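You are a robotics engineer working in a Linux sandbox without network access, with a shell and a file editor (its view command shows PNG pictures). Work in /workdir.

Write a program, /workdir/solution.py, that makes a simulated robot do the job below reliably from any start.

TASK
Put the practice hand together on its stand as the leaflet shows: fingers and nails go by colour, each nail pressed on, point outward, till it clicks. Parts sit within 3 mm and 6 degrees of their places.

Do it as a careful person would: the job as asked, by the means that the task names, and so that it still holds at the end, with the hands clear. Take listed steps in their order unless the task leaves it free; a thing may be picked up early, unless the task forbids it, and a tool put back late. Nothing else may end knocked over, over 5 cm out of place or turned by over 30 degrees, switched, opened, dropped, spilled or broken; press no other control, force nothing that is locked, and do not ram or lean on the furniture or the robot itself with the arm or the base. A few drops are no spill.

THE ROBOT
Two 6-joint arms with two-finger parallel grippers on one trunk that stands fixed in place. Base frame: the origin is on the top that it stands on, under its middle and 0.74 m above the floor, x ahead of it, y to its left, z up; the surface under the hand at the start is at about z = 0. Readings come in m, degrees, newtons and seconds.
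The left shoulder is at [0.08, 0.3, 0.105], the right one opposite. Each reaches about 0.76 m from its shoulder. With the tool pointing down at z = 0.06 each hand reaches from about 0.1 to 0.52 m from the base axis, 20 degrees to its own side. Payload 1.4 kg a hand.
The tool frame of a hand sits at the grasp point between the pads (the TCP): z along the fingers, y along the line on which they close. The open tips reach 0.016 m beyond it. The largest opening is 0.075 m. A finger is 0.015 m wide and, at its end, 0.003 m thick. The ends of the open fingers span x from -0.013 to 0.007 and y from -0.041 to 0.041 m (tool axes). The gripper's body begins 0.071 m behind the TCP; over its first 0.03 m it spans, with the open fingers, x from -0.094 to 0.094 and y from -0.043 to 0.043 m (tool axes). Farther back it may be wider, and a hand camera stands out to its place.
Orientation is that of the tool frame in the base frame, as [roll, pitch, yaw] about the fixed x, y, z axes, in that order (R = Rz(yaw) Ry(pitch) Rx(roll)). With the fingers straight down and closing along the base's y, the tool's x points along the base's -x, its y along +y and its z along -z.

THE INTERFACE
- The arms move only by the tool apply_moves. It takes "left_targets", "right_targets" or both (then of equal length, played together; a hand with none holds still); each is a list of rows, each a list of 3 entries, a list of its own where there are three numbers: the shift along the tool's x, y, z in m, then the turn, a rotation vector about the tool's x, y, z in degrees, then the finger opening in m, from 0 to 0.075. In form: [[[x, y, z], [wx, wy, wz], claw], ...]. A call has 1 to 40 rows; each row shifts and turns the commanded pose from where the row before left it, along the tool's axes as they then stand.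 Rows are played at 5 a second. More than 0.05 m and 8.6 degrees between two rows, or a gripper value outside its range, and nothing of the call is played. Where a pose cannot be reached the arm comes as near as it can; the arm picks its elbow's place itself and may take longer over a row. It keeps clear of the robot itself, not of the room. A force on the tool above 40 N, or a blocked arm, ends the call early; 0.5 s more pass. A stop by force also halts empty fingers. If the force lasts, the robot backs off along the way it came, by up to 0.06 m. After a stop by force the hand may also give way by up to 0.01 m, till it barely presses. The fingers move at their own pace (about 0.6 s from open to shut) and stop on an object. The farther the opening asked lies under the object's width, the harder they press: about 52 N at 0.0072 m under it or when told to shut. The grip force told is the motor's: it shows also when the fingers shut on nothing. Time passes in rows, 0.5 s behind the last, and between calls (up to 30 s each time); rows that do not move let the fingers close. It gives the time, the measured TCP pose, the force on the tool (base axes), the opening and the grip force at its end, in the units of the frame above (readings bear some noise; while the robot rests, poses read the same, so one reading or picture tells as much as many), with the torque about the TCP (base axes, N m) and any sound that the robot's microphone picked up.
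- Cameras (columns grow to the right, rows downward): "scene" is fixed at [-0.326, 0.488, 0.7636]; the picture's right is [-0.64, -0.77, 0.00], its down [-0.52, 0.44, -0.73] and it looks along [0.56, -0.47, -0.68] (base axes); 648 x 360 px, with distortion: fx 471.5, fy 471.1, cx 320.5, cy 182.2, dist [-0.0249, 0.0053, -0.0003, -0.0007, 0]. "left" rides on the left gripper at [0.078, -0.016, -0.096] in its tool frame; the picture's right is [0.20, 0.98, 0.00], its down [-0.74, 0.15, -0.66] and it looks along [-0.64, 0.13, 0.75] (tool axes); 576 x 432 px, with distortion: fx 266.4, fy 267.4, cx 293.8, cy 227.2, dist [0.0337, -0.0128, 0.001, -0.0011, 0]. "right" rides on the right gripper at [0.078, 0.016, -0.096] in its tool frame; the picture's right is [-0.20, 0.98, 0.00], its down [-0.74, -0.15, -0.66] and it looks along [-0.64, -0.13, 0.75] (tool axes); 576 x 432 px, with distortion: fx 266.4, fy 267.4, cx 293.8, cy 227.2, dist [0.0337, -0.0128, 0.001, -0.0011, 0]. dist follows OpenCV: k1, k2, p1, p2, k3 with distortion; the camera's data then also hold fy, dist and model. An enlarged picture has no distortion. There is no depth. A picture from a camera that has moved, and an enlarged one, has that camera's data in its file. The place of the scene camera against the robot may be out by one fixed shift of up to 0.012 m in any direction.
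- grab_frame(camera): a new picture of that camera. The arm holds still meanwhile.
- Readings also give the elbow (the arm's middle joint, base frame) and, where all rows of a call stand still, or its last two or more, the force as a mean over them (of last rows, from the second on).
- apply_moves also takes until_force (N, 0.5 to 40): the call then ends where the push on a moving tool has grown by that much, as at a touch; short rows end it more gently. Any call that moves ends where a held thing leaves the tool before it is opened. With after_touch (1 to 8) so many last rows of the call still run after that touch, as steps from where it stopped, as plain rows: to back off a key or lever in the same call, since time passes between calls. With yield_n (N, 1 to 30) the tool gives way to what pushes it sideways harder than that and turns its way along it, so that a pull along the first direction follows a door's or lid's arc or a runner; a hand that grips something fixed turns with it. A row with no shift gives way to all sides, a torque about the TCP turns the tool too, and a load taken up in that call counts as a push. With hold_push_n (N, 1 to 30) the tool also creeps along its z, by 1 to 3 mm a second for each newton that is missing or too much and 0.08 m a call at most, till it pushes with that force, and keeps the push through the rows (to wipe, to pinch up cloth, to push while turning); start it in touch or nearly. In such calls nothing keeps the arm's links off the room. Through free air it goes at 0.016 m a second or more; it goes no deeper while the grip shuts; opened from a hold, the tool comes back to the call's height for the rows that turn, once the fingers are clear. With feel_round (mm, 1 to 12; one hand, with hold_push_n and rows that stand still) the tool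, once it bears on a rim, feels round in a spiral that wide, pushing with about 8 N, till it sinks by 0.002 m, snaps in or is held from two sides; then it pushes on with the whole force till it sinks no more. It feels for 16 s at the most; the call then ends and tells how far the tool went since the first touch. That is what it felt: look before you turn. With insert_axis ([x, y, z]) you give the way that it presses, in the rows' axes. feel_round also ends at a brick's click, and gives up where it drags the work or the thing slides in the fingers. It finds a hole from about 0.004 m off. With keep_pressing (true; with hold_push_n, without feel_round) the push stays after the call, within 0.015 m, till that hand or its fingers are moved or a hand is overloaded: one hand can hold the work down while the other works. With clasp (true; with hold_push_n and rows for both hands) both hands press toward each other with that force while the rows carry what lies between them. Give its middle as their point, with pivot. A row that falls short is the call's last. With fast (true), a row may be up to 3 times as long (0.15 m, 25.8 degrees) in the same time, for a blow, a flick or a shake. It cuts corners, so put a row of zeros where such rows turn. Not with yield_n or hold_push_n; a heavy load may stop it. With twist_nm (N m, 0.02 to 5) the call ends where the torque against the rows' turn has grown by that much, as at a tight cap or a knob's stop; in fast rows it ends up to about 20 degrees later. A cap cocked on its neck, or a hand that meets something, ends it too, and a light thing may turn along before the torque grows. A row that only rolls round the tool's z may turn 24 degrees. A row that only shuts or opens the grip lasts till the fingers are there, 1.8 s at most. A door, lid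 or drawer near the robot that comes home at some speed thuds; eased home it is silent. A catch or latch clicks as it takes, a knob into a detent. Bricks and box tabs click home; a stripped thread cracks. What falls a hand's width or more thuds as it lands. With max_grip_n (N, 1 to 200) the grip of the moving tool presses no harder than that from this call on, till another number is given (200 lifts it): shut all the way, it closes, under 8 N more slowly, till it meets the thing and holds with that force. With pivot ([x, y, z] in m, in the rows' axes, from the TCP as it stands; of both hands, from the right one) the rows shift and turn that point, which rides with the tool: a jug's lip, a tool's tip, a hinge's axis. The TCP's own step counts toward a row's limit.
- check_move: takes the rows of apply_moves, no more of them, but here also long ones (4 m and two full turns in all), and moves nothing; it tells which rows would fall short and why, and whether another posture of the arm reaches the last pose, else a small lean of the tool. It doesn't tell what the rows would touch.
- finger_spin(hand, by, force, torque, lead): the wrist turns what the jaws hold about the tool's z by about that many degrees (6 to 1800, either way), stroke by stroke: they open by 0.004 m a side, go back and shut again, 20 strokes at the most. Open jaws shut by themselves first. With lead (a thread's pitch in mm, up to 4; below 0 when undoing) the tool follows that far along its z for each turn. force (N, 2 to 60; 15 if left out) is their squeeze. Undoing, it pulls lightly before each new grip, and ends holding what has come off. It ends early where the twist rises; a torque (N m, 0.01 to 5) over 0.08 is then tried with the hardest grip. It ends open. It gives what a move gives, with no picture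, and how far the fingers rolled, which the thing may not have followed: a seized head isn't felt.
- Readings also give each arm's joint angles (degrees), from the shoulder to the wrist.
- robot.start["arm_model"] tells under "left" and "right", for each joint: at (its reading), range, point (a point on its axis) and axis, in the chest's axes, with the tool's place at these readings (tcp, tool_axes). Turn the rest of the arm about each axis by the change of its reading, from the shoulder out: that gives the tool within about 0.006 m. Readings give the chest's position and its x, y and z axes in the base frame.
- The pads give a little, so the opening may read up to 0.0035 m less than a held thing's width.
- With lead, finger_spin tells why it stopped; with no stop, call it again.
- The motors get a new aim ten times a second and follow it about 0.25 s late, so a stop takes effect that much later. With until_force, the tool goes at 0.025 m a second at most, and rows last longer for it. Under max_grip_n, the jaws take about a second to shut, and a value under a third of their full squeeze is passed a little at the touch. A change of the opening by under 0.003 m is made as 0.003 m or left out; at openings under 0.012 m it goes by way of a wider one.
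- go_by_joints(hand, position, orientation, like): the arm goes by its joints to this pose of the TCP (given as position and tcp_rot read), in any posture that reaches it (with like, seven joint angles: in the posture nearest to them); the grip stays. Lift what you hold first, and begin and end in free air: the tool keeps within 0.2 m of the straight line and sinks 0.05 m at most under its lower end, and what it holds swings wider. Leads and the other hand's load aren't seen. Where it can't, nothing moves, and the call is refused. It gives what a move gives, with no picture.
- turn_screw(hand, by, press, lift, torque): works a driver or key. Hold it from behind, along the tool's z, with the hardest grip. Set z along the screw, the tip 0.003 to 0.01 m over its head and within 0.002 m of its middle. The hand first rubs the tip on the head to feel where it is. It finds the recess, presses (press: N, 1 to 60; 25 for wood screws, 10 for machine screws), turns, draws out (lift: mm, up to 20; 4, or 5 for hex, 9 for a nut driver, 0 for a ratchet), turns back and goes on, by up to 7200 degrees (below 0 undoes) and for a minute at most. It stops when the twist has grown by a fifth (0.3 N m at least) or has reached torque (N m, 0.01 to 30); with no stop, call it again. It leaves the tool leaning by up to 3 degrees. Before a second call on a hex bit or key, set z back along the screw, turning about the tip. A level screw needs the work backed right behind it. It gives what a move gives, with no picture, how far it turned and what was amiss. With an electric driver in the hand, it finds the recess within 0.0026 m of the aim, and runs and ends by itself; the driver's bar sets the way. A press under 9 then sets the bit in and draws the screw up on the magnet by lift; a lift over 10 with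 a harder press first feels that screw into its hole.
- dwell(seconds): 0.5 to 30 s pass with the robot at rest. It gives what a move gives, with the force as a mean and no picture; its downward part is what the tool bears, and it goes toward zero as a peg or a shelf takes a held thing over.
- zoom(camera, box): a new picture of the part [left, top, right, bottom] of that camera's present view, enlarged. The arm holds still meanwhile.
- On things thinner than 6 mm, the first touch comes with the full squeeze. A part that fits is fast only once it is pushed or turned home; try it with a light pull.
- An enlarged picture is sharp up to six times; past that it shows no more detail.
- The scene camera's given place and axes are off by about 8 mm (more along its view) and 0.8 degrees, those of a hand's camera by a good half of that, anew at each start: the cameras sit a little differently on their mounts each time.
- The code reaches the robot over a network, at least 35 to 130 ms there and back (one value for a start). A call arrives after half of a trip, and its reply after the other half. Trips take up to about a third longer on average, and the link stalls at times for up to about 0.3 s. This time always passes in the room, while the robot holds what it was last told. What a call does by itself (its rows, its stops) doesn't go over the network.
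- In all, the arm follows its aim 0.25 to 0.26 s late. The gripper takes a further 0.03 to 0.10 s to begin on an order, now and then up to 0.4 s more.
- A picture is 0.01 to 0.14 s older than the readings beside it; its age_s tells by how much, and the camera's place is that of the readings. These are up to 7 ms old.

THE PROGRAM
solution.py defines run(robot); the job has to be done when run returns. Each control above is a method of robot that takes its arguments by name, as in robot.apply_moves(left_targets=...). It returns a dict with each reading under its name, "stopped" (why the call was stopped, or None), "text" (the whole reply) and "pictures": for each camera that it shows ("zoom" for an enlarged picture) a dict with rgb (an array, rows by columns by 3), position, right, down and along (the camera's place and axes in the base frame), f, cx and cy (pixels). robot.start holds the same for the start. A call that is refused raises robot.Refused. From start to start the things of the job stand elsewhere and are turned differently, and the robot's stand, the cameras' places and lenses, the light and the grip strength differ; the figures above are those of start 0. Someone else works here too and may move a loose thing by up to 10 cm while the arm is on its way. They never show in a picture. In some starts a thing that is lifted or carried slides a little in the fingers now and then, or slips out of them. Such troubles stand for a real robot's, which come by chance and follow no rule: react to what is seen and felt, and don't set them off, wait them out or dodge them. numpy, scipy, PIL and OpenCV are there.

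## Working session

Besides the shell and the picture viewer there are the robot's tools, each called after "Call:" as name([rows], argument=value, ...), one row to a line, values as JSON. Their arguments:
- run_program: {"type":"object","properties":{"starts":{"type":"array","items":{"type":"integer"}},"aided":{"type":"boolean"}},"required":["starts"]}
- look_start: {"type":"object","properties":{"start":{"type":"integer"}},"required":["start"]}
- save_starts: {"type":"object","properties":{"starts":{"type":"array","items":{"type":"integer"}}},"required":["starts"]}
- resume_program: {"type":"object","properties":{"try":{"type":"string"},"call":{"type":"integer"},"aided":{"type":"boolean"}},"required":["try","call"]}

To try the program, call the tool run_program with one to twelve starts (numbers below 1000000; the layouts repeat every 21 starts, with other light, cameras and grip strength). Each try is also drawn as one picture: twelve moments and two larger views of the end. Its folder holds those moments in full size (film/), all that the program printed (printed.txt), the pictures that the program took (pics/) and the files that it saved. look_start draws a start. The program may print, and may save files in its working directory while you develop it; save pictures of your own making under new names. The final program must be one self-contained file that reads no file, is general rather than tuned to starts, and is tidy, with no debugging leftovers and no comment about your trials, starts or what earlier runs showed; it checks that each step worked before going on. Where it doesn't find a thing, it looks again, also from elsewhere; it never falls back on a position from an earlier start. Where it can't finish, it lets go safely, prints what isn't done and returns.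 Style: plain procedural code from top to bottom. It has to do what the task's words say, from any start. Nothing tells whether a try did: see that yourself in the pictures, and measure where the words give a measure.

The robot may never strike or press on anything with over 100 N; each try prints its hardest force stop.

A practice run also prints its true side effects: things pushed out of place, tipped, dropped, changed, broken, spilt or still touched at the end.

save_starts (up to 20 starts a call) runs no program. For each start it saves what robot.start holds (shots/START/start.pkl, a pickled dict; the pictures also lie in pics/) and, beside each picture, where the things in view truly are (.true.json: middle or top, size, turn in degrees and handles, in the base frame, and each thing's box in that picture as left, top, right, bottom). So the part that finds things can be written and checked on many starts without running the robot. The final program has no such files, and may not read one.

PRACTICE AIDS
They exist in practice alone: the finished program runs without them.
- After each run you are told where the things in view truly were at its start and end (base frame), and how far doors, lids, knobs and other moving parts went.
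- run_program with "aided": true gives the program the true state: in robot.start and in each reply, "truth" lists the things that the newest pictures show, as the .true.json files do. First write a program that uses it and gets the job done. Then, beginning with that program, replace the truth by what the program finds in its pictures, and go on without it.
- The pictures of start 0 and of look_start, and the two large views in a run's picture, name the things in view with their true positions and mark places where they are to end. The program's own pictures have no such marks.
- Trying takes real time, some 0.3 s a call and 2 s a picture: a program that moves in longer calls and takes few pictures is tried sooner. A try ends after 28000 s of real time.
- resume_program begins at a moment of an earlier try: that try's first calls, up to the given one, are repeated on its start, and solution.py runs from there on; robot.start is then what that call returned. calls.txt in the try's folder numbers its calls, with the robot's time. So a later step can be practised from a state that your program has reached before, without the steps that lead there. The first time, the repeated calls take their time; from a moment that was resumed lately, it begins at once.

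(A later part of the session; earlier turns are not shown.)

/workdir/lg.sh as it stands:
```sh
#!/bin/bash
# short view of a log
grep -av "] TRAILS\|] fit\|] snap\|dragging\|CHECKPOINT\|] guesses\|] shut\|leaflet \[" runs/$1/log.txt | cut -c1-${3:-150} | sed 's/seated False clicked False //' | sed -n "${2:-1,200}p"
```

```bash
cd /workdir && ./lg.sh 074_start583 1,400 170 | awk -F'[][]' '$2>=100 && $2<=200' | head -70; echo ......; ./lg.sh 074_start579 1,900 170 | awk -F'[][]' '$2>=520 && $2<=680' | head -60
```

```text
[108] examine palm True 0.68 lead 0.68 [755.6 -77.5  -4.1 -65.   -0.3   0.4] T [749. -74.  11.] yaw -65 tilt 0
[108] guessed 29 m1.00 n112
[108] advance palm [254.2 -15.7 -17.1  -0.2   0.7 -65.8] T [749. -74.  11.] yaw -65 tilt 0
[108] pinch right merit -0.2 opening 54 [  0.2 -76.2  21.6 102.3  -9.  133.3] [[ -0.  -70.   14.4]]
[108] drag right [-91.9 -77.1   0. ] [ -3.8 -31.7  30.2 -27.   57.3 162.8] T [749. -74.  11.] yaw -65 tilt 0
[117]  home 0 [ 0.9 -0.3 -5.8] [-0.   1.   0.3 -0.1  0.3  0.4]
[118]  home 1 [1.3 0.4 5.3] [ 0.   0.5  0.6 -1.   0.4  0. ]
[119]  home 3 [-1.3 -0.9 -4.4] [-0.  -0.7  2.1 -1.3  0.1 -0.1]
[120]  home 4 [-1.1 -0.9 -3.3] [0.  0.1 0.3 0.4 0.1 0. ]
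[122]  home 6 [-0.8 -0.  -3.2] [-0.1 -0.7  0.8 -0.5 -0.4 -0.1]
[128] pressed T [749. -74.  10.] yaw -66 tilt 0 [731.9 -94.1  10.5]
[134] dragged T [719. -91.  10.] yaw -66 tilt 0 [ 641.8 -157.    -8.7]
[137] STOPPED stopped in row 5 (right hand): the force on the tool passed its limit at 45 N (the readings are from after the stop); the commanded pose is now the measured
[137] TEXT stops so far: 1, the hardest at 45 N
[137] SETBACK the right arm stopped short
[138] TEXT stops so far: 1, the hardest at 45 N
[139] TEXT stops so far: 1, the hardest at 45 N
[139] DESYNC right [  0.6  -0.5 -27.5   0.3   0.9   0.1] at [ 19.9  44.   90.6  -1.4  33.6 101.5]
[140] TEXT stops so far: 1, the hardest at 45 N
[140] renewed right [-0.12, -0.36, -0.24, 0.29, -0.22, 0.26]
[140] SETBACK the right arm was held up
[141] TEXT stops so far: 1, the hardest at 45 N
[141] DESYNC right [  0.1   1.4 -28.1   0.1   1.9   0.3] at [ 19.9  44.4  88.2   2.6  33.  101.5]
[142] TEXT stops so far: 1, the hardest at 45 N
[142] renewed right [-0.13, -0.36, 0.0, -0.09, -0.49, 0.35]
[142] SETBACK the right arm was held up
[144] TEXT stops so far: 1, the hardest at 45 N
[144] DESYNC right [  0.1   0.8 -28.1   0.2   1.4   0.2] at [ 19.9  44.8  86.1   6.1  32.8 101.4]
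[144] TEXT stops so far: 1, the hardest at 45 N
[144] renewed right [-0.12, -0.35, -0.21, 0.28, -0.3, 0.33]
[144] SETBACK the right arm was held up
[146] TEXT stops so far: 1, the hardest at 45 N
[146] DESYNC right [  0.1  -0.  -27.9   0.3   1.4   0.1] at [ 19.8  45.2  84.1   9.1  32.3 101.4]
[146] TEXT stops so far: 1, the hardest at 45 N
[146] renewed right [-0.05, -0.36, -0.25, 0.34, -0.22, 0.28]
[146] SETBACK the right arm was held up
[148] TEXT stops so far: 1, the hardest at 45 N
[148] DESYNC right [  0.3   0.  -27.9   0.3   1.3   0.1] at [ 19.6  45.6  82.2  11.9  31.8 101.3]
[149] TEXT stops so far: 1, the hardest at 45 N
[149] renewed right [0.02, -0.3, -0.17, 0.08, -0.22, 0.09]
[149] SETBACK the right arm was held up
[150] TEXT stops so far: 1, the hardest at 45 N
[150] DESYNC right [  0.1   1.2 -28.    0.2   1.2   0.2] at [ 19.5  46.1  80.1  14.9  31.3 101.4]
[151] TEXT stops so far: 1, the hardest at 45 N
[151] renewed right [0.02, -0.28, -0.34, 0.28, -0.1, 0.09]
[151] SETBACK the right arm was held up
[152] TEXT stops so far: 1, the hardest at 45 N
[152] DESYNC right [  0.3   0.2 -28.5   0.1   1.3   0.1] at [ 19.3  46.8  77.9  17.8  30.8 101.5]
[153] TEXT stops so far: 1, the hardest at 45 N
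[153] renewed right [0.01, -0.28, -0.22, 0.26, -0.2, 0.2]
[153] SETBACK the right arm was held up
[154] TEXT stops so far: 1, the hardest at 45 N
[159] TEXT stops so far: 1, the hardest at 45 N
[159] examine stand True 0.58 lead 0.58 [490.3 -25.1  -0.    0.9   0.1  -0.2] T [492. -23.  15.] yaw 1 tilt 0
[159] guessed 32 m0.94 n131
[164] TEXT stops so far: 1, the hardest at 45 N
[164] examine palm False 0.32 lead 0.32 [718.7 -99.    1.9 -75.   -5.2  -5.7] T [719. -91.  11.] yaw -66 tilt 0
[164] guessed 33 m0.46 n18
[171] TEXT stops so far: 1, the hardest at 45 N
[172] TEXT stops so far: 1, the hardest at 45 N
[172] examine palm True 0.28 lead 0.28 [722.9 -97.4  -0.8 -66.   -0.1   0.1] T [719. -91.  11.] yaw -66 tilt 0
[172] guessed 34 m0.95 n106
[172] advance palm [223.6 -35.4 -12.1  -0.1   0.  -67. ] T [719. -91.  11.] yaw -66 tilt 0
[172] pinch right merit 2.1 opening 60 [ -0.  -75.7  20.1  89.9  -0.  139.6] [[ -0.  -70.3  12.2]]
[180] TEXT stops so far: 1, the hardest at 45 N
[181] TEXT stops so far: 1, the hardest at 45 N
[183] TEXT stops so far: 1, the hardest at 45 N
[184] TEXT stops so far: 1, the hardest at 45 N
[184] TEXT stops so far: 1, the hardest at 45 N
[184]  home 2 [ 0.6 -0.1 -3.8] [-0.1 -0.4  0.9 -0.7 -0.  -0.1]
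......
[520]  force 3 [ 0.4 -0.3  0.4]
[521]  force 6 [ 0.6 -0.6  0.3]
[523] set in 0 0 [-2.1 -1.9 13.7 -2.3  0.9  0.1] TRUE off [-2.4 -0.5 13.5 -0.5] tilt 3
[542]  force 3 [ 0.1 -0.2  0.3]
[543]  force 6 [ 0.2 -0.2  0.1]
[545] set in 0 -1.8 [-0.3 -4.8 13.  -3.4 -0.4 -0.2] TRUE off [-0.1 -3.3 12.5 -0.5] tilt 4
[566]  force 3 [ 0.1 -1.4 -2.4]
[567]  force 6 [ 1.  -1.7 -5. ]
[570] set in 0 1.8 [ 0.4  0.7 -1.   0.   0.2  0.1] TRUE off [ 0.5  0.8  0.5 -0.5] tilt 1
[573] review green finger [-0.4 -0.6  0.1 -0.1  2.2 -0.1] TRUE off [ 0.5  0.8 -0.5 -0.5] tilt 0
[573] advance green finger [-0.1 -0.3 -0.  -0.   0.1 -0.1] seated True clicked False T [313. -65.  20.] yaw -96 tilt 0
[573] DONE green finger TRUE off [ 0.5  0.8 -0.5 -0.5] tilt 0
[579] glimpse blue finger 1.00 False None [  46.8 -190.8    0.    -3.4    0.     0. ]
[579] glimpse red nail 0.94 True 0.89 64 [ 303.7 -312.9    5.9   32.2   -0.9    0.1]
[579] glimpse yellow nail 0.83 True 0.92 66 [ 225.9 -429.9    5.9   74.3  -23.5    0.4]
[579] glimpse green nail 0.90 True 0.92 66 [ 368.8 -228.4    5.9  131.5  -23.     0.6]
[579] glimpse blue nail 0.78 True 0.64 46 [ 397.1 -362.1    5.9  -62.9  -24.     0.2]
[579] glimpse purple nail 0.90 True 0.97 70 [ 374.3 -424.    20.   104.8   -0.8    0.3]
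[579] survey 105 scene 0 0 1 0 1 1 1 -- 1 1 1 2 2 0
[588] glimpse blue finger 0.34 False 0.32 10 [ 393.9 -365.5    0.1  -40.5    0.2   -0.1]
[588] glimpse green nail 0.93 False 0.49 35 [ 372.2 -229.7    5.9  -76.   -24.1    0.1]
[588] glimpse blue nail 0.94 False 0.46 33 [ 396.1 -353.3   20.   -49.9   -0.3    0. ]
[588] survey 106 right 0 0 0 0 1 1 1 -- 1 0 1 1 10 0
[599] glimpse blue finger 0.41 False 0.56 23 [  43.3 -187.4   -0.2  -31.5    0.1    0.1]
[599] survey 107 right 0 0 0 0 1 1 1 -- 1 0 1 1 10 0
[614] glimpse yellow nail 0.75 True 0.61 17 [274.7 -35.8  17.6  20.6  -0.3  -0. ]
[614] survey 108 left 0 0 0 0 1 1 1 -- 1 0 397 1 11 0
[620] glimpse blue finger 1.00 False None [  46.9 -190.9    0.    -3.3    0.     0. ]
[620] glimpse red nail 0.94 True 0.89 64 [ 303.5 -312.7    5.9   32.4   -0.9    0.1]
[620] glimpse yellow nail 0.83 True 0.92 66 [ 225.8 -429.6    5.9   73.4  -23.4    0.4]
[620] glimpse green nail 0.90 True 0.94 68 [ 368.8 -228.3    5.9  131.1  -23.     0.6]
[620] glimpse blue nail 0.77 True 0.65 47 [ 396.9 -361.7    5.9  -63.2  -24.     0.2]
[620] glimpse purple nail 0.90 True 0.96 52 [ 379.8 -432.1   10.8  102.7   -0.5    0.2]
[620] survey 109 scene 0 0 0 0 1 1 1 -- 1 0 0 2 3 9
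[628] glimpse red nail 0.86 False 0.39 28 [ 303.6 -316.3    6.  -112.     1.2   -0.1]
[628] glimpse green nail 0.98 True 0.62 45 [ 368.6 -232.4    6.5  145.1   -0.9   -0.2]
[628] glimpse purple nail 0.86 True 0.84 32 [ 405.8 -405.1    5.7   59.4  -24.    -0.2]
[628] survey 110 right 0 0 0 0 1 1 1 -- 1 1 1 7 3 32
[641] glimpse yellow nail 0.81 False 0.37 21 [600.  557.1   6.   47.2 -23.9   0. ]
[641] survey 111 left 0 0 0 0 1 1 1 -- 1 1 1054 7 3 32
[656] survey 112 right 0 0 0 0 1 1 1 -- 1 1 1054 7 3 32
[666] glimpse red nail 0.97 True 0.97 70 [ 303.6 -313.1    5.9   30.   -23.9    0.3]
[666] glimpse yellow nail 0.85 True 0.93 67 [ 225.8 -429.8    5.9   82.5  -24.9    0.4]
[666] glimpse blue nail 0.75 False 0.47 30 [ 395.1 -363.8    5.9 -179.9  -23.8   -0.2]
[666] glimpse purple nail 0.98 True 0.96 50 [ 382.  -430.    10.8  107.4   -0.9    0.2]
[666] survey 113 right 0 0 0 0 1 1 1 -- 1 1 1 7 4 9
[666] SETBACK the blue finger is nowhere to be seen
[673] glimpse blue finger 1.00 False None [  47.  -190.9    0.    -2.8    0.     0. ]
[673] glimpse red nail 0.94 True 0.89 64 [ 303.5 -312.9    5.9   32.5   -0.9    0.1]
[673] glimpse yellow nail 0.84 True 0.90 65 [ 225.6 -429.9    5.8   60.9   -0.5   -0.2]
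[673] glimpse green nail 0.90 True 0.94 68 [ 368.7 -228.4    5.9  131.3  -23.     0.6]
[673] glimpse blue nail 0.78 True 0.64 46 [ 396.8 -361.8    5.9  -63.7  -24.1    0.2]
[673] glimpse purple nail 0.90 True 0.96 52 [ 379.8 -432.3   10.8  103.    -0.5    0.2]
[673] survey 114 scene 0 0 0 0 1 1 1 -- 1 1 1 2 3 9
```

```bash
cd /workdir && ls src; cat src/95_run.py; grep -n "held up" src/*.py
```

```text
10_geometry.py
20_shapes.py
30_arm.py
40_filter.py
50_seeing.py
60_moving.py
70_room.py
74_spotting.py
75_finding.py
80_planning.py
85_handling.py
86_helping.py
90_job.py
95_run.py

# ---------------------------------------------------------------- the steps

STEP_TIME = 1200
JOB_TIME = 6000


def advance(job, body):
    """Take the next step with a part. True once it is seen in its place; a nail is there from its click on."""
    if body.kind == "nail" and body.clicked and not body.hand:
        if not merged(job, body):
            body.parent.seen &= body.seen and in_seat(body)
            merge_nail(job, body, inverse(body.parent.pose) @ body.pose if body.parent.seen else body.seat)
        return True
    job.part = body
    for each in (body.parent, body):
        if not each.seen and not each.hand and not merged(job, each):
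            find(job, each)
    if merged(job, body):
        if advance(job, body.parent):
            split_nail(job, body)
        return False
    offset, was_seated, body.seated = offset_of(body), body.seated, in_seat(body) and not body.hand
    say('advance', body.name, mmdeg(offset), 'seated', body.seated, 'clicked', body.clicked, tr(body))
    if was_seated and not body.seated:
        body.seated, body.seen, body.parent.seen = True, False, False
    elif body.parent is not job.stand and not body.parent.seated:
        clear_away(job, body.hand) if body.hand else advance(job, body.parent)
    elif body.seated and body.kind == "nail":
        press_home(job, body)
    elif body.seated and offset[Z] < 3 * MM and (body is job.palm or abs(offset[5]) < (2 + body.nudges / 2) * DEG):
        return True
    elif not body.hand and caught(body) and (body.seated or body.nudges < 3):
        straighten(job, body)
    else:
        move(job, body)
    return False


def take_up(job, plan, body):
    """Pick up a part in the way that suits how it lies, or first bring it nearer."""
    grasps, costs, width = plan.grasps, plan.held, HANDLING[body.kind].width
    if body.kind == "nail" and body.pose[Z, Z] < -0.5:
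        (grasps, costs), width = tab_grasps(), TAB_WIDTH * MM
    elif body.kind == "finger" and body.pose[Z, Z] < 0.7:
        grasps, costs = rolling_grasps(body)
    costs = costs + np.array([strain(plan.room, arm, body, body.pose @ grasps) for arm in job.arms])
    awkward = body.kind == "nail" and abs(body.pose[Z, X]) > 0.45 or not np.isfinite(costs).any()
    if (awkward or any(len(arm.failures) > 1 for arm in job.arms)) and lies_far_out(job, body) and rake(job, plan, body):
        return
    if awkward:
        pinch(job, plan, body)
    else:
        arm, grasp = cheapest(job, costs, grasps)
        say('pick', arm.side, euler(grasp), 'cost %.1f' % costs.min())
        pick(job, arm, body, grasp, width)


def move(job, body):
    plan = plan_for(job, body)
    if not body.hand:
        take_up(job, plan, body)
    if not body.hand:
        return
    if body.kind == "nail" and body.pose[Z, Z] > 0.5 and body.hand.width < 2 * TAB_WIDTH * MM and body.hand.misses < 3:
        body.hand.misses += 1
        hand_over(job, plan, body.hand)
    deliver(job, plan, body.hand)


def recover(job):
    """Free the hands from whatever they touch."""
    for arm in job.arms:
        if arm.load is not None and (arm.load.clicked or in_seat(arm.load)):
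            let_go(job, arm)
        elif tool_pose(arm)[Z, 3] < 0.08:
            if arm.load is None and arm.grip == 0:
                set_opening(job, arm, arm.opening + 8 * MM)
            rise(job, arm, 0.03)


def persist(job, step, subject, tries):
    """Repeat a step until it reports that it is done, freeing the hands after each setback.

    A refused call, or a computation that has no solution, is a setback too.
    """
    troubled, end = False, job.time + STEP_TIME
    for arm in job.arms:
        arm.failures = []
    for _ in range(tries):
        for arm in job.arms:
            arm.tried = None
        if job.time > end:
            break
        try:
            if troubled:
                troubled = False
                recover(job)
            if step(job, subject):
                return True
        except (Setback, job.robot.Refused, ValueError) as setback:
            print(f"Setback after {job.time:.0f} s: {setback}.")
            say('SETBACK', setback)
            troubled = True
            for arm in job.arms:
                arm.failures += [] if arm.tried is None else [arm.tried]
    return False


def wake(job, arm):
    """Draw an arm in without swinging it, find where its camera sits, and lift it above all that may stand about."""
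    renew_aim(job, arm)
    pass_through(job, arm, [np.r_[arm.q[0], LOOKOUT[1:]]])
    calibrate_camera(job, arm)
    pass_through(job, arm, [np.r_[arm.q[0], PERCH[1:]], parking(job, arm)])
    return True


def take_stock(job, things):
    """Look about until all things have been glimpsed. The leaflet is the one that the arms must know of."""
    return any(all(body.pose is not None for body in things) for _ in search(job, None)) or job.leaflet.pose is not None


def learn_arm(job, arm):
    """Learn an arm's errors by looking at the same things in several postures, first from afar."""
    landmarks = [body for body in [job.stand, job.palm] + job.fingers if body.pose is not None]
    nearest = sorted(landmarks, key=lambda body: abs(length(body.pose[:3, 3] - arm.foot) - 0.33))[:3]
    used = []
    park(job, other_arm(job, arm))
    for body, distance in zip(nearest + nearest, (0.33, 0.26, 0.22, 0.22, 0.22)):
        direction = take_vantage(job, arm, corners_of(body), distance, used)
        if direction is not None:
            used.append(direction)
            survey(job, wide_view(job, arm.camera, 1))
            look_at(job, arm.camera, body)
    return True


def check_hand(job, parts):
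    """Look over the parts on the stand from two sides. What does not show in its place counts as unseen."""
    used, unseen = [], list(parts)
    for body in parts:
        loosen(job, body, spread(0.5, 0.5, 0.5, 0.5, 0.5, 1.5))
    for _ in range(2):
        camera = go_to_look(job, np.vstack([corners_of(body) for body in parts]), 0.22, used, 55 * DEG)
        for body in parts if camera else ():
            if look_at(job, camera, body):
                unseen = [each for each in unseen if each is not body]
    for body in unseen:
        body.seen = False
    return True


def clear_away(job, arm):
    if arm.load is not None:
        plan = plan_for(job, arm.load)
        arm.misses = np.inf
        deliver(job, plan, arm)
    park(job, arm)
    return True


def assemble(job):
    """Put each part in its place in the leaflet's order. Returns those that are."""
    done = []
    for body in job.parts:
        if body is job.palm or any(body.parent is each for each in done):
            if persist(job, advance, body, 40 if job.time < JOB_TIME else 1):
                done.append(body)
                say('DONE', body.name, toff(body))
            else:
                say('FAILED', body.name, toff(body))
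                for arm in job.arms:
                    persist(job, clear_away, arm, 3)
            checkpoint(job)
    return done


def run(robot):
    job, done = new_job(robot), []
    if all(persist(job, wake, arm, 3) for arm in job.arms) and persist(job, take_stock, job.things, 2):
        for arm in job.arms:
            persist(job, learn_arm, arm, 2)
        checkpoint(job)
        for _ in range(4):
            handled = job.handled
            done = assemble(job)
            if not done or job.handled == handled or job.time > JOB_TIME:
                break
            persist(job, check_hand, [body for body in done if body.pose is not None], 2)
    for arm in job.arms:
        persist(job, clear_away, arm, 3)
    missing = [body.name for body in job.parts if not any(body is each for each in done)]
    print("Not in place: " + ", ".join(missing) + "." if missing else "The hand is together.")
src/60_moving.py:118:            raise Setback(f"the {arm.side} arm was held up")
```

```bash
cd /workdir && grep -a "blue finger" runs/074_start579/log.txt | cut -c1-170 | head -40; grep -a "green finger" runs/074_start579/log.txt | cut -c1-190 | awk -F'[][]' '$2>=1480 && $2<=1980' | head -40
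```

```text
[21] glimpse blue finger 1.00 False None [  42.8 -191.7    0.    -3.2    0.     0. ]
[67] glimpse blue finger 1.00 False None [  47.4 -191.3    0.    -2.6    0.     0. ]
[76] glimpse blue finger 0.59 False None [ 580.5 -201.7    0.  -115.7    0.     0. ]
[104] glimpse blue finger 0.32 False 0.50 11 [ 397.2 -370.5   -0.   -72.     0.    -0.2]
[140] glimpse blue finger 0.53 False None [587.4 110.9   0.  -92.6   0.    0. ]
[579] glimpse blue finger 1.00 False None [  46.8 -190.8    0.    -3.4    0.     0. ]
[588] glimpse blue finger 0.34 False 0.32 10 [ 393.9 -365.5    0.1  -40.5    0.2   -0.1]
[599] glimpse blue finger 0.41 False 0.56 23 [  43.3 -187.4   -0.2  -31.5    0.1    0.1]
[620] glimpse blue finger 1.00 False None [  46.9 -190.9    0.    -3.3    0.     0. ]
[666] SETBACK the blue finger is nowhere to be seen
[673] glimpse blue finger 1.00 False None [  47.  -190.9    0.    -2.8    0.     0. ]
[695] glimpse blue finger 0.35 False None [ 612.2  -38.2    0.  -117.8    0.     0. ]
[708] glimpse blue finger 0.31 False None [ 573.6  105.9    0.  -139.7    0.     0. ]
[714] glimpse blue finger 1.00 False None [  46.8 -191.1    0.    -2.9    0.     0. ]
[751] SETBACK the blue finger is nowhere to be seen
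[759] glimpse blue finger 1.00 False None [  47.  -191.     0.    -2.8    0.     0. ]
[798] glimpse blue finger 1.00 False None [  47.  -190.9    0.    -2.4    0.     0. ]
[842] glimpse blue finger 0.34 False 0.50 8 [ 379.7 -355.2    4.3  -90.9    0.2    0. ]
[842] SETBACK the blue finger is nowhere to be seen
[850] glimpse blue finger 1.00 False None [  46.9 -191.     0.    -2.8    0.     0. ]
[890] glimpse blue finger 1.00 False None [  47.1 -191.1    0.    -2.8    0.     0. ]
[934] SETBACK the blue finger is nowhere to be seen
[941] glimpse blue finger 1.00 False None [  46.9 -191.2    0.    -3.1    0.     0. ]
[950] glimpse blue finger 0.34 False 0.26 11 [ 399.6 -349.3   -0.2 -165.6    0.1    0. ]
[960] glimpse blue finger 1.00 True 0.96 95 [  44.1 -186.5    0.    -3.5   -0.    -0.2]
[977] examine blue finger False 0.63 lead 0.15 [  46.4 -185.2    1.8   -4.1    1.1   -1.3] T [  49. -148.    8.] yaw -4 tilt 0
[984] examine blue finger True 0.65 lead 0.27 [  46.4 -186.2    0.7   -4.1    0.4   -0.6] T [  49. -148.    8.] yaw -4 tilt 0
[984] advance blue finger [ 181.3 -160.9  -14.1    0.5   -0.2  109.3] seated False clicked False T [  49. -148.    8.] yaw -4 tilt 0
[1003] fit 146 right blue finger m0.99 n88 s2.0 [-2.  -0.1  0.8  0.1  0.1 -0.4]
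[1004] fit 147 right blue finger m0.99 n92 s2.0 [-0.1  0.   0.8  0.1  0.1 -0.2]
[1017] fit 148 right blue finger m0.33 n17 s1.2 [ 0.4 -0.3  0.7 -4.5  1.1  0.9]
[1017] fit 149 right blue finger m0.37 n18 s2.5 [-3.3 -5.7 -1.8  4.4 -5.6  1.6]
[1021] fit 150 right blue finger m0.97 n60 s4.3 [-8.9  8.9 -7.8 14.3 -3.5 -9. ]
[1021] advance blue finger [151.3  24.2  20.2   1.   14.6  28.1] seated False clicked False T [ 266. -229.   43.] yaw -84 tilt 11
[1025] fit 151 right blue finger m0.98 n61 s0.4 [ 0.1  0.1  0.2  0.5  0.1 -0. ]
[1033] fit 152 right blue finger m0.97 n103 s2.7 [ 2.3 -0.3  0.7 -0.6 -4.6 -1.4]
[1033] review blue finger [118.2   0.6 -14.3   1.7   0.4   8.9] TRUE off [124.2 -18.2 -12.5   6.8] tilt 0
[1033] advance blue finger [118.5   0.4 -12.6   0.4   0.2   9.1] seated False clicked False T [ 257. -200.    8.] yaw -104 tilt 0
[1037] fit 153 right blue finger m1.00 n103 s1.4 [ 0.8 -0.5 -0.3 -0.1 -0.   0.1]
[1038] fit 154 right blue finger m1.00 n102 s1.1 [ 0.4 -0.2 -0.3 -0.   0.1  0.1]
[1485] fit 231 right green finger m0.98 n44 s0.7 [ 0.1 -0.1  0.3  0.  -0.1 -0. ]
[1522] fit 232 right green finger m0.81 n30 s1.3 [ 0.1  0.3  0.1  0.   0.2 -2.6]
[1524] fit 234 right green finger m0.92 n36 s1.4 [ 0.4  0.4  0.   0.2 -0.2  0.4]
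[1526] fit 235 right green finger m1.00 n39 s1.1 [ 0.5  0.2  0.   0.  -0.2  0.2]
[1544] fit 236 right green finger m0.97 n38 s0.9 [ 0.3  0.6  0.  -0.   0.1  0.4]
[1551] fit 240 right green finger m0.98 n53 s1.2 [-0.5  0.1 -0.2  0.1  0.8 -0.1]
[1558] examine green finger True 0.47 lead 0.47 [285.6 -60.1  13.8 -98.8  -0.1  22.9] T [328. -66.  20.] yaw -99 tilt 0
[1563] fit 251 right green finger m0.50 n59 s4.4 [-2.7 -2.1 -1.1  1.6 -3.8 -6.9]
[1575] examine green finger True 0.51 lead 0.51 [ 291.   -49.9    1.3 -105.2    3.9    8.9] T [328. -66.  20.] yaw -99 tilt 0
[1575] advance green finger [-11.9   3.8 -10.6   5.3   9.6 -11.7] seated False clicked False T [328. -66.  20.] yaw -99 tilt 0
[1596] fit 261 right green finger m0.50 n52 s4.3 [-4.9 -6.6  8.2  0.6  1.1  1.2]
[1596] fit 262 right green finger m0.54 n57 s2.2 [-1.7 -8.7  2.7  1.7  1.7  1.4]
[1596] SETBACK the green finger is not where it was
[1600] examine green finger True 0.52 lead 0.52 [ 291.8  -48.2    1.8 -104.3    4.    25.6] T [328. -66.  20.] yaw -99 tilt 0
[1600] advance green finger [-13.6   3.5  -9.7   6.7  27.3  -9.5] seated False clicked False T [328. -66.  20.] yaw -99 tilt 0
[1623] fit 268 right green finger m0.54 n59 s4.7 [-5.1 -6.   8.6  0.3  1.3  1.5]
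[1623] fit 269 right green finger m0.50 n54 s2.0 [-6.9 -4.5  2.4 -0.1 -0.2  0.5]
[1623] SETBACK the green finger is not where it was
[1627] examine green finger True 0.38 lead 0.38 [ 289.2  -55.7   12.4 -100.7    1.5   34. ] T [328. -66.  20.] yaw -99 tilt 0
[1627] advance green finger [-5.7  0.5  0.4  4.2 35.7 -6.6] seated False clicked False T [328. -66.  20.] yaw -99 tilt 0
[1636] fit 275 right green finger m0.68 n51 s2.0 [-2.1  0.4  0.8  1.8 -0.8  0.1]
[1637] fit 276 right green finger m0.68 n74 s0.9 [-0.3  0.1  0.2  0.6  0.  -0. ]
[1644] fit 277 right green finger m0.53 n31 s1.7 [ 0.7 -0.6 -2.1 -1.4  1.  -0.1]
[1655] fit 278 right green finger m0.43 n25 s0.8 [-0.2  0.3  0.3  1.2 -0.4  0.1]
[1655] fit 279 right green finger m0.48 n29 s1.3 [ 0.5  1.6 -1.3  3.5  0.   0.5]
[1665] fit 280 right green finger m0.47 n62 s2.4 [-2.5  5.2  0.4  5.3  2.3  2.1]
[1667] examine green finger False 0.37 lead 0.12 [271.1  98.4   5.7  81.1  -4.3  -0. ] T [233. 107.   8.] yaw 85 tilt 0
[1678] examine green finger False 0.35 lead 0.06 [271.7 103.5  -0.4  85.    0.3  -0.8] T [233. 107.   8.] yaw 85 tilt 0
[1689] examine green finger True 0.38 lead 0.04 [271.4 103.2  14.6  85.   -2.9 179.5] T [233. 107.   8.] yaw 85 tilt 0
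[1689] advance green finger [-163.   -26.8    2.7 -176.3    2.4    0.8] seated False clicked False T [233. 107.   8.] yaw 85 tilt 0
[1696] fit 284 right green finger m0.79 n72 s0.8 [-0.3  0.4 -0.5  0.2 -0.1 -0. ]
[1697] fit 285 right green finger m0.80 n70 s1.9 [-1.   0.5 -0.9 -0.   0.1 -0. ]
[1709] fit 286 right green finger m0.89 n42 s0.9 [-0.9  0.5 -0.3  2.1 -0.2  0.2]
[1715] fit 287 right green finger m0.90 n43 s0.9 [ 0.9  0.5 -0.7  0.5 -0.1  0.5]
[1724] fit 288 right green finger m0.66 n57 s3.7 [-3.3 -1.9 -1.3 -5.3 -5.  -1.6]
[1724] review green finger [-131.1  -51.8    6.7  -94.7   97.6   34. ] TRUE off [-130.3  -41.6  -12.5   88.5] tilt 0
[1724] advance green finger [-131.1  -51.8    6.7  -94.7   97.6   34. ] seated False clicked False T [259. 112.   8.] yaw -5 tilt 0
[1739] fit 289 left green finger m0.39 n48 s1.7 [ 1.1  0.9 -2.5  1.1  0.6  0.8]
[1739] fit 290 left green finger m0.40 n48 s1.4 [ 1.8  1.3 -1.5  1.4  1.4  1.2]
[1739] SETBACK the green finger is not where it was
```

```bash
cd /workdir && cat src/75_finding.py
```

```text
# ---------------------------------------------------------------- finding things

NAIL_AT_REST = shift(z=5.9 * MM) @ spin(X, -24 * DEG)
NAIL_AREA = 350 * MM ** 2
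VIEW_NOISE = np.diag(spread(0.7, 0.7, 0.7, 0.4, 0.4, 0.4) ** 2)


def rolled(body, rolls):
    """Poses in which a part touches a level top while it is rolled about its length by some degrees."""
    poses = spin(Y, np.array(rolls) * DEG)
    return raised(poses, -carry(poses, body.shape.corners)[..., Z].min(-1))


def rests_of(body):
    """The ways in which a thing can lie on a level top, the usual one first."""
    if body.kind == "nail":
        return [NAIL_AT_REST, *rolled(body, (0, -42, 42, -170, 170))]
    return [np.eye(4), *rolled(body, (-90, 90, -131, 131, 180) if body.kind == "finger" else ())]


def floors_under(job, point):
    """The heights of the level tops that a part round a point may lie on."""
    floors = [0.0]
    for body, height in ((job.stand, PLATE_TOP), (job.holder, HOLDER_TOP)):
        if body.pose is not None:
            outside = (np.abs(carry(inverse(body.pose), [point])[0]) - body.shape.corners.max(0))[:2].max()
            floors = floors * bool(outside > -0.015) + [height * MM] * bool(outside < 0.015)
    return floors


def resting_poses(job, body, point, turn):
    """The poses in which a thing can lie over a point with its y axis turned by an angle."""
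    floors = floors_under(job, point) if body.parent else [0.0]
    rests = [raised(rest, floor) for floor in floors for rest in rests_of(body)]
    if body.kind == "nail" and HOLDER_TOP * MM in floors:
        rests.append(shift(z=POST_TOP * MM))
    return shift(*point[:2]) @ spin(Z, turn) @ np.array(rests)


def settle(job, body):
    """Take in that a thing which was seen in its seat, or lying as usual on a top, is borne by it."""
    if body.seated:
        learn(job, body.parent, body, body.seat, HANDLING[body.kind].fit)
        return
    rests = resting_poses(job, body, body.pose[:3, 3], heading(body.pose))
    misses = length((step_between(body.pose, rests) / spread(1, 1, 4, *[13 if body.kind == "nail" else 4] * 2, 1))[:, 2:5])
    rest = rests[misses.argmin()]
    if misses.min() < 1:
        tilt = 5 if body.kind == "nail" or rest[Z, Z] < 0.9 else 0.2
        learn(job, job.trunk, body, rest, certainty(np.inf, np.inf, 0.2 + tilt / 10, tilt, tilt, np.inf))


def guesses_at(job, view, body, pose):
    """The ways in which a thing can lie so as to show where it was spotted."""
    turns = heading(pose) + np.pi * np.arange(2 if body.kind in ("stand", "holder", "nail") else 1)
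    if body is job.stand and job.palm.seated:
        turns = turns[np.cos(turns - heading(body.pose)) > 0]
    poses = np.vstack([resting_poses(job, body, pose[:3, 3], turn) for turn in turns])
    middle, *others = carry(np.vstack([[pose], poses]), body.shape.probes[0].points).mean(1)
    sight = middle - view.pose[:3, 3]
    poses[:, :3, 3] += middle - others + np.outer((others - middle)[:, Z] / min(sight[Z], -0.03), sight)
    return list(poses)


def fit_views(job, views, body, pose, spreads):
    """Fit a guess at a body's pose to one view after another. Its score is the mean quality of the fits."""
    covariance, score, fit = np.diag(spreads ** 2), 0.0, None
    for view in views:
        axes = block_diag(*[view.pose[:3, :3]] * 2)
        fit = fit_outline(job, view, body, inverse(view.pose) @ pose, axes.T @ covariance @ axes + VIEW_NOISE)
        if fit:
            information = tempered(fit)
            information = axes @ np.linalg.solve(np.eye(6) + information @ VIEW_NOISE, information) @ axes.T
            gain = covariance @ np.linalg.solve(np.eye(6) + information @ covariance, information)
            pose = nudged(pose, gain @ step_between(pose, view.pose @ fit.seen))
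            covariance = covariance - gain @ covariance
            score += (fit.quality - 0.005 * fit.surprise ** 2) / len(views)
    sound = bool(fit) and fit.match > 0.55 and fit.count > 0.2 * sum(part.count for part in body.shape.marks)
    return Record(pose=pose, score=score, fit=fit, sound=sound)


def best_of(guesses):
    """The best guess, with its lead over those that are turned much otherwise."""
    best = max(guesses, key=lambda guess: guess.score)
    rivals = [guess.score for guess in guesses if length(step_between(best.pose, guess.pose)[3:]) > 25 * DEG]
    best.lead = best.score - max(rivals, default=0)
    return best


def evidence_in(job, view, body, middle):
    """A smaller copy of a view that tells for each pixel what it counts for a nail's shell, or its tab, to lie there."""
    small = Record(pose=view.pose, focal=view.focal / 3, centre=(view.centre - 1) / 3, size=view.size // 3)
    colour, table = (cv2.resize(view.signs[sort], small.size.tolist(), interpolation=cv2.INTER_AREA)
                     for sort in (body.colour, "table"))
    eye, rays = view.pose[:3, 3], rays_of(small, np.moveaxis(np.indices(small.size), 0, -1).swapaxes(0, 1))
    shows = in_sight(job, eye, eye + length(middle - eye) * rays.reshape(-1, 3), [body] + [arm.jaws for arm in job.arms])
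    share = (shows.reshape(colour.shape) | (colour > 0)) * (length(middle - eye) / small.focal) ** 2 / NAIL_AREA
    small.worths = np.array([np.maximum(colour, 0.5 * colour), -0.7 * (colour + np.maximum(table, 0))]) * share
    return small


def coverage(evidence, body, poses):
    """How well a nail's shell and tab, drawn at each of some poses, cover what the views show of them."""
    scores = np.zeros(len(poses))
    for small in evidence:
        before_camera = inverse(small.pose) @ poses
        outlines = [(16 * project(small, carry(before_camera, part))).astype(np.int32) for part in body.shape.parts]
        for k, pose in enumerate(before_camera):
            canvas = np.full(small.worths.shape[1:], 2, np.uint8)
            for part in (0, 1) if pose[:3, Z] @ pose[:3, 3] > 0 else (1, 0):
                cv2.fillConvexPoly(canvas, cv2.convexHull(outlines[part][k]), part, cv2.LINE_8, 4)
            scores[k] += small.worths[0][canvas == 0].sum() + small.worths[1][canvas == 1].sum()
    return scores / len(evidence)


def ray_to_nail(view, body):
    """The direction in which a view shows the middle of a nail's patch of colour."""
    pixels = np.argwhere(view.signs[body.colour] > 0.5)[:, ::-1]
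    sight = view.spotted[:3, 3] - view.pose[:3, 3]
    pixels = pixels[length(np.cross(rays_of(view, pixels), sight)) < 0.022]
    return rays_of(view, np.array(cv2.minAreaRect(pixels.astype(np.float32))[0]))


def fit_nail(job, views, body):
    """A nail may lie anyhow, so try it in all attitudes where the views' lines of sight to it cross."""
    across = np.array([np.eye(3) - np.outer(ray, ray) for ray in (ray_to_nail(view, body) for view in views)])
    middle = np.linalg.lstsq(np.vstack(across), np.hstack([each @ view.pose[:3, 3] for each, view in zip(across, views)]), None)[0]
    evidence = [evidence_in(job, view, body, middle) for view in views]
    turns, pitches, rolls = combinations(np.arange(0, 360, 30), (-24, 0, 24), np.arange(0, 360, 45))
    poses = shift(*middle) @ spin(Z, turns * DEG) @ spin(X, pitches * DEG) @ spin(Y, rolls * DEG) @ shift(z=-3 * MM)
    poses = poses[np.argsort(-coverage(evidence, body, poses))[:24]]
    for share in np.geomspace(1, 0.3, 6):
        steps = job.random.normal(0, share, (len(poses), 8, 6)) * spread(1.5, 1.5, 1.5, 8, 8, 6) * (np.arange(8) > 0)[:, None]
        trials = nudged(poses[:, None], steps)
        scores = coverage(evidence, body, trials.reshape(-1, 4, 4)).reshape(len(poses), -1)
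        poses = trials[np.arange(len(poses)), scores.argmax(1)]
    guesses, spreads = [], spread(2, 2, 2, 9, 9, 8)
    for pose in poses[np.argsort(-scores.max(1))[:8]]:
        guess = fit_views(job, views, body, fit_views(job, views, body, pose, spreads).pose, spreads)
        guess.score += 2 * coverage(evidence, body, guess.pose[None])[0]
        guesses.append(guess)
    return best_of(guesses)


def lodge(job, body):
    """Take a part to be in its seat, wherever its parent is. A nail that has not clicked stands proud of it."""
    proud = body.kind == "nail" and not body.clicked
    rebase(job, body, lambda changes: place_of(body.parent, changes) @ raised(body.seat, 2 * MM * proud),
           spread(1, 1, 1.5, 6, 4, 3) if proud else spread(1, 1, 0.5, 2, 2, 3))
    body.seen, body.seated, body.likeness = False, True, 1.0


def merged(job, body):
    return not any(body is each for each in job.things)


def merge_nail(job, nail, pose):
    """See and handle a nail as a part of its finger, on which it has a pose."""
    nail.parent.shape = finger_shape(nail.colour, pose)
    nail.pose, job.things = None, [body for body in job.things if body is not nail]


def split_nail(job, nail):
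    """Let a merged nail be a thing of its own again, which stands in its slot."""
    nail.parent.shape = finger_shape(nail.colour)
    job.things.append(nail)
    lodge(job, nail)


def adopt(job, view, body, guess, spreads):
    """Take a fitted guess for a thing's pose. What sits on the thing is taken to have gone along with it."""
    assume(job, body, guess.pose, spreads)
    if body.parent is None:
        body.pose = resting_poses(job, body, guess.pose[:3, 3], heading(guess.pose))[0]
    learn(job, view.camera, body, guess.fit.seen, tempered(guess.fit))
    view.pose = place_of(view.camera)
    for part in family_of(job, body)[1:]:
        if length(offset_of(part)[:3]) > 4 * MM:
            lodge(job, part)


def glimpse(job, view, signs, body):
    """Look all over a wide view for a thing, and note where it lies if it shows better than it did before."""
    pose, score = spot(job, view, signs, body)
    if score > max(0.7 if body.kind == "nail" else 0.3, body.likeness - 0.1):
        spreads = spread(3, 3, 0.5, 1, 1, 4) * (1 + 5 * radius_of(body))
        upright = [start for start in guesses_at(job, view, body, pose) if start[Z, Z] > 0.9]
        guess = best_of([fit_views(job, [view], body, start, spreads) for start in upright])
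        say('glimpse', body.name, '%.2f' % score, guess.sound, guess.fit and '%.2f %d' % (guess.fit.match, guess.fit.count), euler(guess.pose))
        if guess.sound or guess.fit and (body.kind == "nail" or body.parent and score > 0.6):
            adopt(job, view, body, guess, spread(50, 50, 3, 3, 3, 10) if body.parent else spread(50, 50, 0.3, 0.3, 0.3, 10))
            body.likeness = score
            if guess.sound and body.kind != "nail":
                map_free_space(job, body)
    if score > 0.4 and body.parent:
        rub_out(view, signs, body, pose)


def survey(job, view):
    """Learn from the things that a wide view shows where they were expected, and look all over it for the others."""
    signs = signs_in(job, view)
    map_table(job, view, signs)
    for body in job.things:
        if body.hand:
            continue
        sure = body.seen or body.likeness and body.kind != "nail"
        if not (sure and observe(job, view, body)):
            if body.pose is not None and likeness(view, signs, body.shape.probes[:1], body.pose) < -0.5:
                body.seen, body.likeness = False, 0.0
            if not body.seen and (not body.seated or body is job.palm):
                glimpse(job, view, signs, body)
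        if body.pose is not None:
            rub_out(view, signs, body, body.pose)


def go_to_look(job, points, distance, used, steepness):
    """Bring a hand's camera to look at points from a new side; None if neither can. A hand with a load is preferred."""
    def cost(arm):
        away = length(points.mean(0) - arm.foot)
        return abs(away - 0.35) + 0.2 * tool_pose(arm)[Z, 3] - (arm.load is not None)

    for farther in (1, 1.8):
        for arm in sorted(job.arms, key=cost):
            park(job, other_arm(job, arm))
            direction = take_vantage(job, arm, points, farther * distance, used, steepness)
            if direction is not None:
                used.append(direction)
                return arm.camera
    return None


def sight_of(job, camera, body, pose, margin):
    """An enlarged view of where a thing is thought to be, with its signs and with where the thing was spotted in it."""
    view = view_of(job, camera, carry(pose, body.shape.corners), margin)
    view.signs = signs_in(job, view)
    for other in job.things:
        if other is not body and other.pose is not None:
            rub_out(view, view.signs, other, place_of(other))
    view.spotted, score = spot(job, view, view.signs, body, 6 * (body.kind == "palm"))
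    view.shows = score > 0.4
    return view


def shows_all(view, points):
    return within(view, pixels_of(view, points)).all()


def brightness_at(view, points):
    return np.median(sample(view.image, pixels_of(view, points)).mean(-1), -1)


def pins_show(view, pose):
    """Whether the heads of both pins show where a pose of the stand has them. Only they tell which way it faces."""
    rings = np.array([[ring(PIN_MIDDLE[X], PIN_MIDDLE[Y] + at, PIN_TOP, radius) for at in HOLES] for radius in (1.5, 9)])
    heads, around = brightness_at(view, carry(pose, rings * MM))
    return shows_all(view, carry(pose, rings * MM)) and (heads > 1.15 * around).all()


def slot_shows(job, view, body, pose):
    """Whether a finger's slot is darker than the bed round it where a pose has them, unless something hides it."""
    slot = body.shape.marks[-1]
    middle = slot.corners.mean(0)
    inside, bed = carry(pose, middle + (slot.corners - middle) * np.array([[(0.3, 0.6, 1)], [(2.4, 0.6, 1)]]))
    if slot.sort != "dark" or not (shows_all(view, bed) and in_sight(job, view.pose[:3, 3], inside, [body]).all()):
        return True
    H.ratio = brightness_at(view, inside) / brightness_at(view, bed)
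    return brightness_at(view, inside) < 0.75 * brightness_at(view, bed)


def credible(job, view, body, pose):
    """Whether more than its outline speaks for a pose: pins and slots have to show, and a seated finger is upright."""
    if body is job.stand:
        return job.palm.seated or pins_show(view, pose)
    if body.kind == "finger" and pose[Z, Z] > 0.8:
        return slot_shows(job, view, body, pose)
    if body.kind == "finger" and job.palm.pose is not None:
        return length((carry(pose, [(0, 0, 8 * MM)])[0] - seat_of(body)[:3, 3])[:2]) > 0.015
    return True


def examine(job, body):
    """Go near where a thing is thought to be, and look at it from new sides until it is clear how it lies."""
    is_nail, pose, used, views, poses = body.kind == "nail", body.pose, [], [], [body.pose]
    if body.parent and body.parent.pose is not None and length(offset_of(body)[:3]) < 0.03:
        poses.append(seat_of(body))
    for left in (3, 2, 1, 0):
        camera = go_to_look(job, carry(pose, body.shape.corners), 0.17 + radius_of(body), used, (45 if is_nail else 55) * DEG)
        if camera is None:
            return False
        doubt = 0 if views else doubt_of(job, camera, body)
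        view = sight_of(job, camera, body, pose, 0.02 + 2 * doubt)
        if view.shows and (doubt > radius_of(body) / 3 or not shows_all(view, carry(view.spotted, body.shape.corners))):
            view = sight_of(job, camera, body, view.spotted, 0.02)
        if not view.shows and (is_nail or not body.seated):
            if left < 3 and not views:
                return False
            continue
        views.append(view)
        if is_nail and len(views) == 1:
            pose = view.spotted
            continue
        if is_nail:
            guess = fit_nail(job, views, body)
            clear = guess.sound and guess.score > 1.1 and guess.lead > 0.06 * left
        else:
            poses += guesses_at(job, view, body, view.spotted) + [view.spotted] if view.shows else []
            spreads = spread(2, 2, 2, 7, 7, 6) if body.parent else spread(2, 2, 0.2, 0.5, 0.5, 3)
            guesses = [fit_views(job, views[-2:], body, start, spreads) for start in poses[:2] + poses[:1:-1][:14]]
            for each in guesses:
                each.score -= 0.1 * (each.pose[Z, Z] < 0.8)
            told = [each for each in guesses if credible(job, view, body, each.pose)]
            guess = best_of(told or guesses)
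            whole = body.kind != "finger" or shows_all(view, carry(guess.pose, body.shape.corners))
            clear = guess.sound and (len(views) > 1 or guess.fit.match > 0.75) and (bool(told) and whole or left == 0)
        say('examine', body.name, clear, '%.2f lead %.2f' % (guess.score, guess.lead), euler(guess.pose), tr(body))
        show(job, view, body, guess)
        say('slot', credible(job, view, body, guess.pose), '%.2f' % H.ratio, len(told), len(guesses)) if body.kind == 'finger' else None
        pose = guess.pose
        if clear:
            adopt(job, view, body, guess, spread(4, 4, 3, 3, 3, 4) if body.parent else spread(10, 10, 0.3, 0.3, 0.3, 5))
            body.seen, body.likeness, body.seated = True, 1.0, in_seat(body)
            look_round(job, camera, body)
            settle(job, body)
            map_free_space(job, body)
            return True
    return False


def identify(job, body):
    """Examine a thing. A nail that was pressed without a click may be wedged in its finger, so try that first.

    It then stays merged with a finger that is out of its socket.
    """
    for nail in job.nails:
        if nail.parent is body and nail.pressed and not nail.clicked and not nail.hand:
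            elsewhere = nail.pose if nail.seen else None
            merge_nail(job, nail, raised(nail.seat, 2 * MM))
            if examine(job, body):
                if body.seated:
                    split_nail(job, nail)
                return True
            split_nail(job, nail)
            nail.pose, nail.seated, nail.likeness = elsewhere, False, float(elsewhere is not None)
    return examine(job, body)


def look_round(job, camera, body):
    """Look also at the things that lie close enough to a loose part to be in the jaws' way."""
    for other in job.things if body.parent and not body.seated else ():
        if other is not body and other.pose is not None and not other.hand:
            if gap_to_solids(other.shape.solids, carry(inverse(other.pose), corners_of(body))).min() < 0.02:
                look_at(job, camera, other)


def search(job, last_place):
    """Survey one wide view after another: round the last known place, from the scene camera, and from all over."""
    places, used = map_points(0.05).reshape(-1, 3), []
    reach = np.min([length(places - arm.foot) for arm in job.arms], 0)
    places = places[(reach < 0.65) & (reach > 0.12) & (places[:, X] > 0.05)]
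    promise = np.exp(-length(places - (places.mean(0) if last_place is None else last_place)) / 0.25)
    for turn in range(10):
        if turn % 5 == (last_place is not None):
            for arm in job.arms:
                park(job, arm)
            survey(job, wide_view(job, job.scene, 3))
        else:
            target = places[(promise * (job.table[cells_of(places, FINE)] + 0.1)).argmax()]
            promise *= 1 - 0.9 * np.exp(-(length(places - target) / 0.2) ** 2)
            camera = go_to_look(job, target[None], 0.33 if job.known[cells_of(target, FINE)] else 0.5, used, 65 * DEG)
            if camera is None:
                continue
            survey(job, wide_view(job, camera, 2))
        yield


def find(job, body):
    """See a thing from near, searching for it if it is not where it was.

    It may have been moved with what it sat on, and a finger may have come along with the nail in a hand.
    """
    seated = body.seated
    if body.likeness and identify(job, body) and body.seated >= seated:
        return
    if seated:
        body.seated, body.parent.seen = True, False
        find(job, body.parent)
        if merged(job, body) or body.pose is not None and identify(job, body):
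            return
    for arm in job.arms if body.kind == "finger" else ():
        clear_away(job, arm)
    body.likeness, body.seated = 0.0, False
    for _ in search(job, None if body.pose is None else body.pose[:3, 3]):
        if body.likeness and identify(job, body):
            return
        body.likeness = 0.0
    raise Setback(f"the {body.name} is nowhere to be seen")
```

```bash
cd /workdir && grep -n "def fit_outline" -A48 src/50_seeing.py | head -110; grep -n "def in_sight" -A22 src/*.py; grep -n "def assume" -A8 src/*.py
```

```text
182:def fit_outline(job, view, body, expected, prior, start=None):
183-    """Fit a body's pose before the camera to the edges in a view, within what was expected."""
184-    pose, pull = expected if start is None else start, np.linalg.inv(prior)
185-    line = outline(job, view, body, pose)
186-    if len(line.points) < 12:
187-        return None
188-    if start is None:
189-        pixels, slopes = pixel_slopes(view, pose, line.points)
190-        middle = slopes.mean(0)
191-        scatter = middle @ prior @ middle.T
192-        offset = best_offset(view, pixels, line, np.clip(3.5 * np.sqrt(np.linalg.eigvalsh(scatter)[-1]), 4, 90))
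193-        pose = nudged(pose, prior @ middle.T @ np.linalg.solve(scatter + np.eye(2), offset))
194-    for reach in (2.5, 1.6, 1.0, 0.7, 0.5, 0.5):
195-        line = outline(job, view, body, pose)
196-        if len(line.points) < 12:
197-            return None
198-        scale = view.focal / carry(pose, line.points)[:, Z]
199-        noise = np.hypot(line.noise * scale, 0.4)
200-        pixels = project(view, carry(pose, line.points))
201-        offsets, strength = find_edges(view, pixels, line, np.maximum(reach * MM * scale, 3 * noise))
202-        targets = pixels + offsets[:, None] * line.normals
203-        trust = np.clip((strength - 0.015) / 0.05, 0, 1)
204-        for _ in range(3):
205-            pixels, slopes = pixel_slopes(view, pose, line.points)
206-            slopes = (slopes * line.normals[..., None]).sum(1)
207-            misses = ((targets - pixels) * line.normals).sum(1)
208-            weights = trust / (1 + (misses / (noise * 4 * reach)) ** 2) ** 2 / noise ** 2 / 4
209-            # A blurred edge may lie a little inside or outside the true one, all round alike.
210-            shared = weights @ slopes / (weights.sum() + (body.kind == "jaws") * 1e9 + 1 / 0.5 ** 2)
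211-            information = (slopes - shared).T @ (weights[:, None] * slopes)
212-            urge = (slopes - shared).T @ (weights * misses)
213-            pose = nudged(pose, np.linalg.solve(information + pull, urge - pull @ step_between(expected, pose)))
214-    away = step_between(expected, pose)
215-    information = information + 1e-4 * pull
216-    agree = (trust > 0.25) & (np.abs(misses) < 2.5 * noise)
217-    return Record(pose=pose, information=information, seen=nudged(pose, np.linalg.solve(information, pull @ away)),
218-                  surprise=np.sqrt(away @ pull @ away), match=agree.mean(), count=agree.sum(), middle=carry(pose, line.points).mean(0),
219-                  quality=np.mean(trust * np.exp(-0.5 * (misses / noise) ** 2)))
220-
221-
222-def tempered(fit):
223-    """A fit's information, with the errors that no number of edge points averages out."""
224-    sight = unit(fit.middle)
225-    errors = np.diag(spread(0.1, 0.1, 0.1, 0.25, 0.25, 0.25))
226-    errors[:, :3] += np.cross(errors[:, 3:], fit.pose[:3, 3] - fit.middle)
227-    errors = np.vstack([errors, np.r_[0.006 * length(fit.middle) * sight, 0, 0, 0]])
228-    return np.linalg.solve(np.eye(6) + fit.information @ errors.T @ errors, fit.information)
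229-
230-
src/50_seeing.py:72:def in_sight(job, eye, points, ignored=(), margin=0.4 * MM):
src/50_seeing.py-73-    """Whether no known thing lies between an eye and each point, all in the base frame."""
src/50_seeing.py-74-    clear = np.ones(len(points), bool)
src/50_seeing.py-75-    for body in job.bodies:
src/50_seeing.py-76-        if body.kind == "camera" or body.pose is None or any(body is other for other in ignored):
src/50_seeing.py-77-            continue
src/50_seeing.py-78-        back = inverse(place_of(body))
src/50_seeing.py-79-        local_eye, local = carry(back, [eye])[0], carry(back, points)
src/50_seeing.py-80-        short = local + unit(local_eye - local) * (1.2 * MM + 3 * margin)
src/50_seeing.py-81-        for faces in solids_of(body):
src/50_seeing.py-82-            clear &= ~hides(faces, local_eye, short, margin)
src/50_seeing.py-83-    return clear
src/50_seeing.py-84-
src/50_seeing.py-85-
src/50_seeing.py-86-# ---------------------------------------------------------------- fitting shapes to pictures
src/50_seeing.py-87-
src/50_seeing.py-88-def hull_outline(view, pose, part):
src/50_seeing.py-89-    """Evenly spaced points round a mark's outline, in the body's frame, and their outward normals."""
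src/50_seeing.py-90-    pixels = project(view, carry(pose, part.corners))
src/50_seeing.py-91-    order = cv2.convexHull(pixels.astype(np.float32), returnPoints=False)[:, 0]
src/50_seeing.py-92-    following = np.roll(order, -1)
src/50_seeing.py-93-    sides = pixels[following] - pixels[order]
src/50_seeing.py-94-    ends = np.cumsum(length(sides))
src/40_filter.py:32:def assume(job, body, pose, spreads, hand=None):
src/40_filter.py-33-    """Forget what was known of a body's pose and begin anew from a guess."""
src/40_filter.py-34-    body.pose, body.hand = pose, hand
src/40_filter.py-35-    job.covariance[body.slots, :] = job.covariance[:, body.slots] = 0
src/40_filter.py-36-    job.covariance[body.slots, body.slots] = np.square(spreads)
src/40_filter.py-37-
src/40_filter.py-38-
src/40_filter.py-39-def loosen(job, body, spreads, about=None):
src/40_filter.py-40-    """Allow that a body has shifted, and turned about its origin or about a point in its outer frame."""
```

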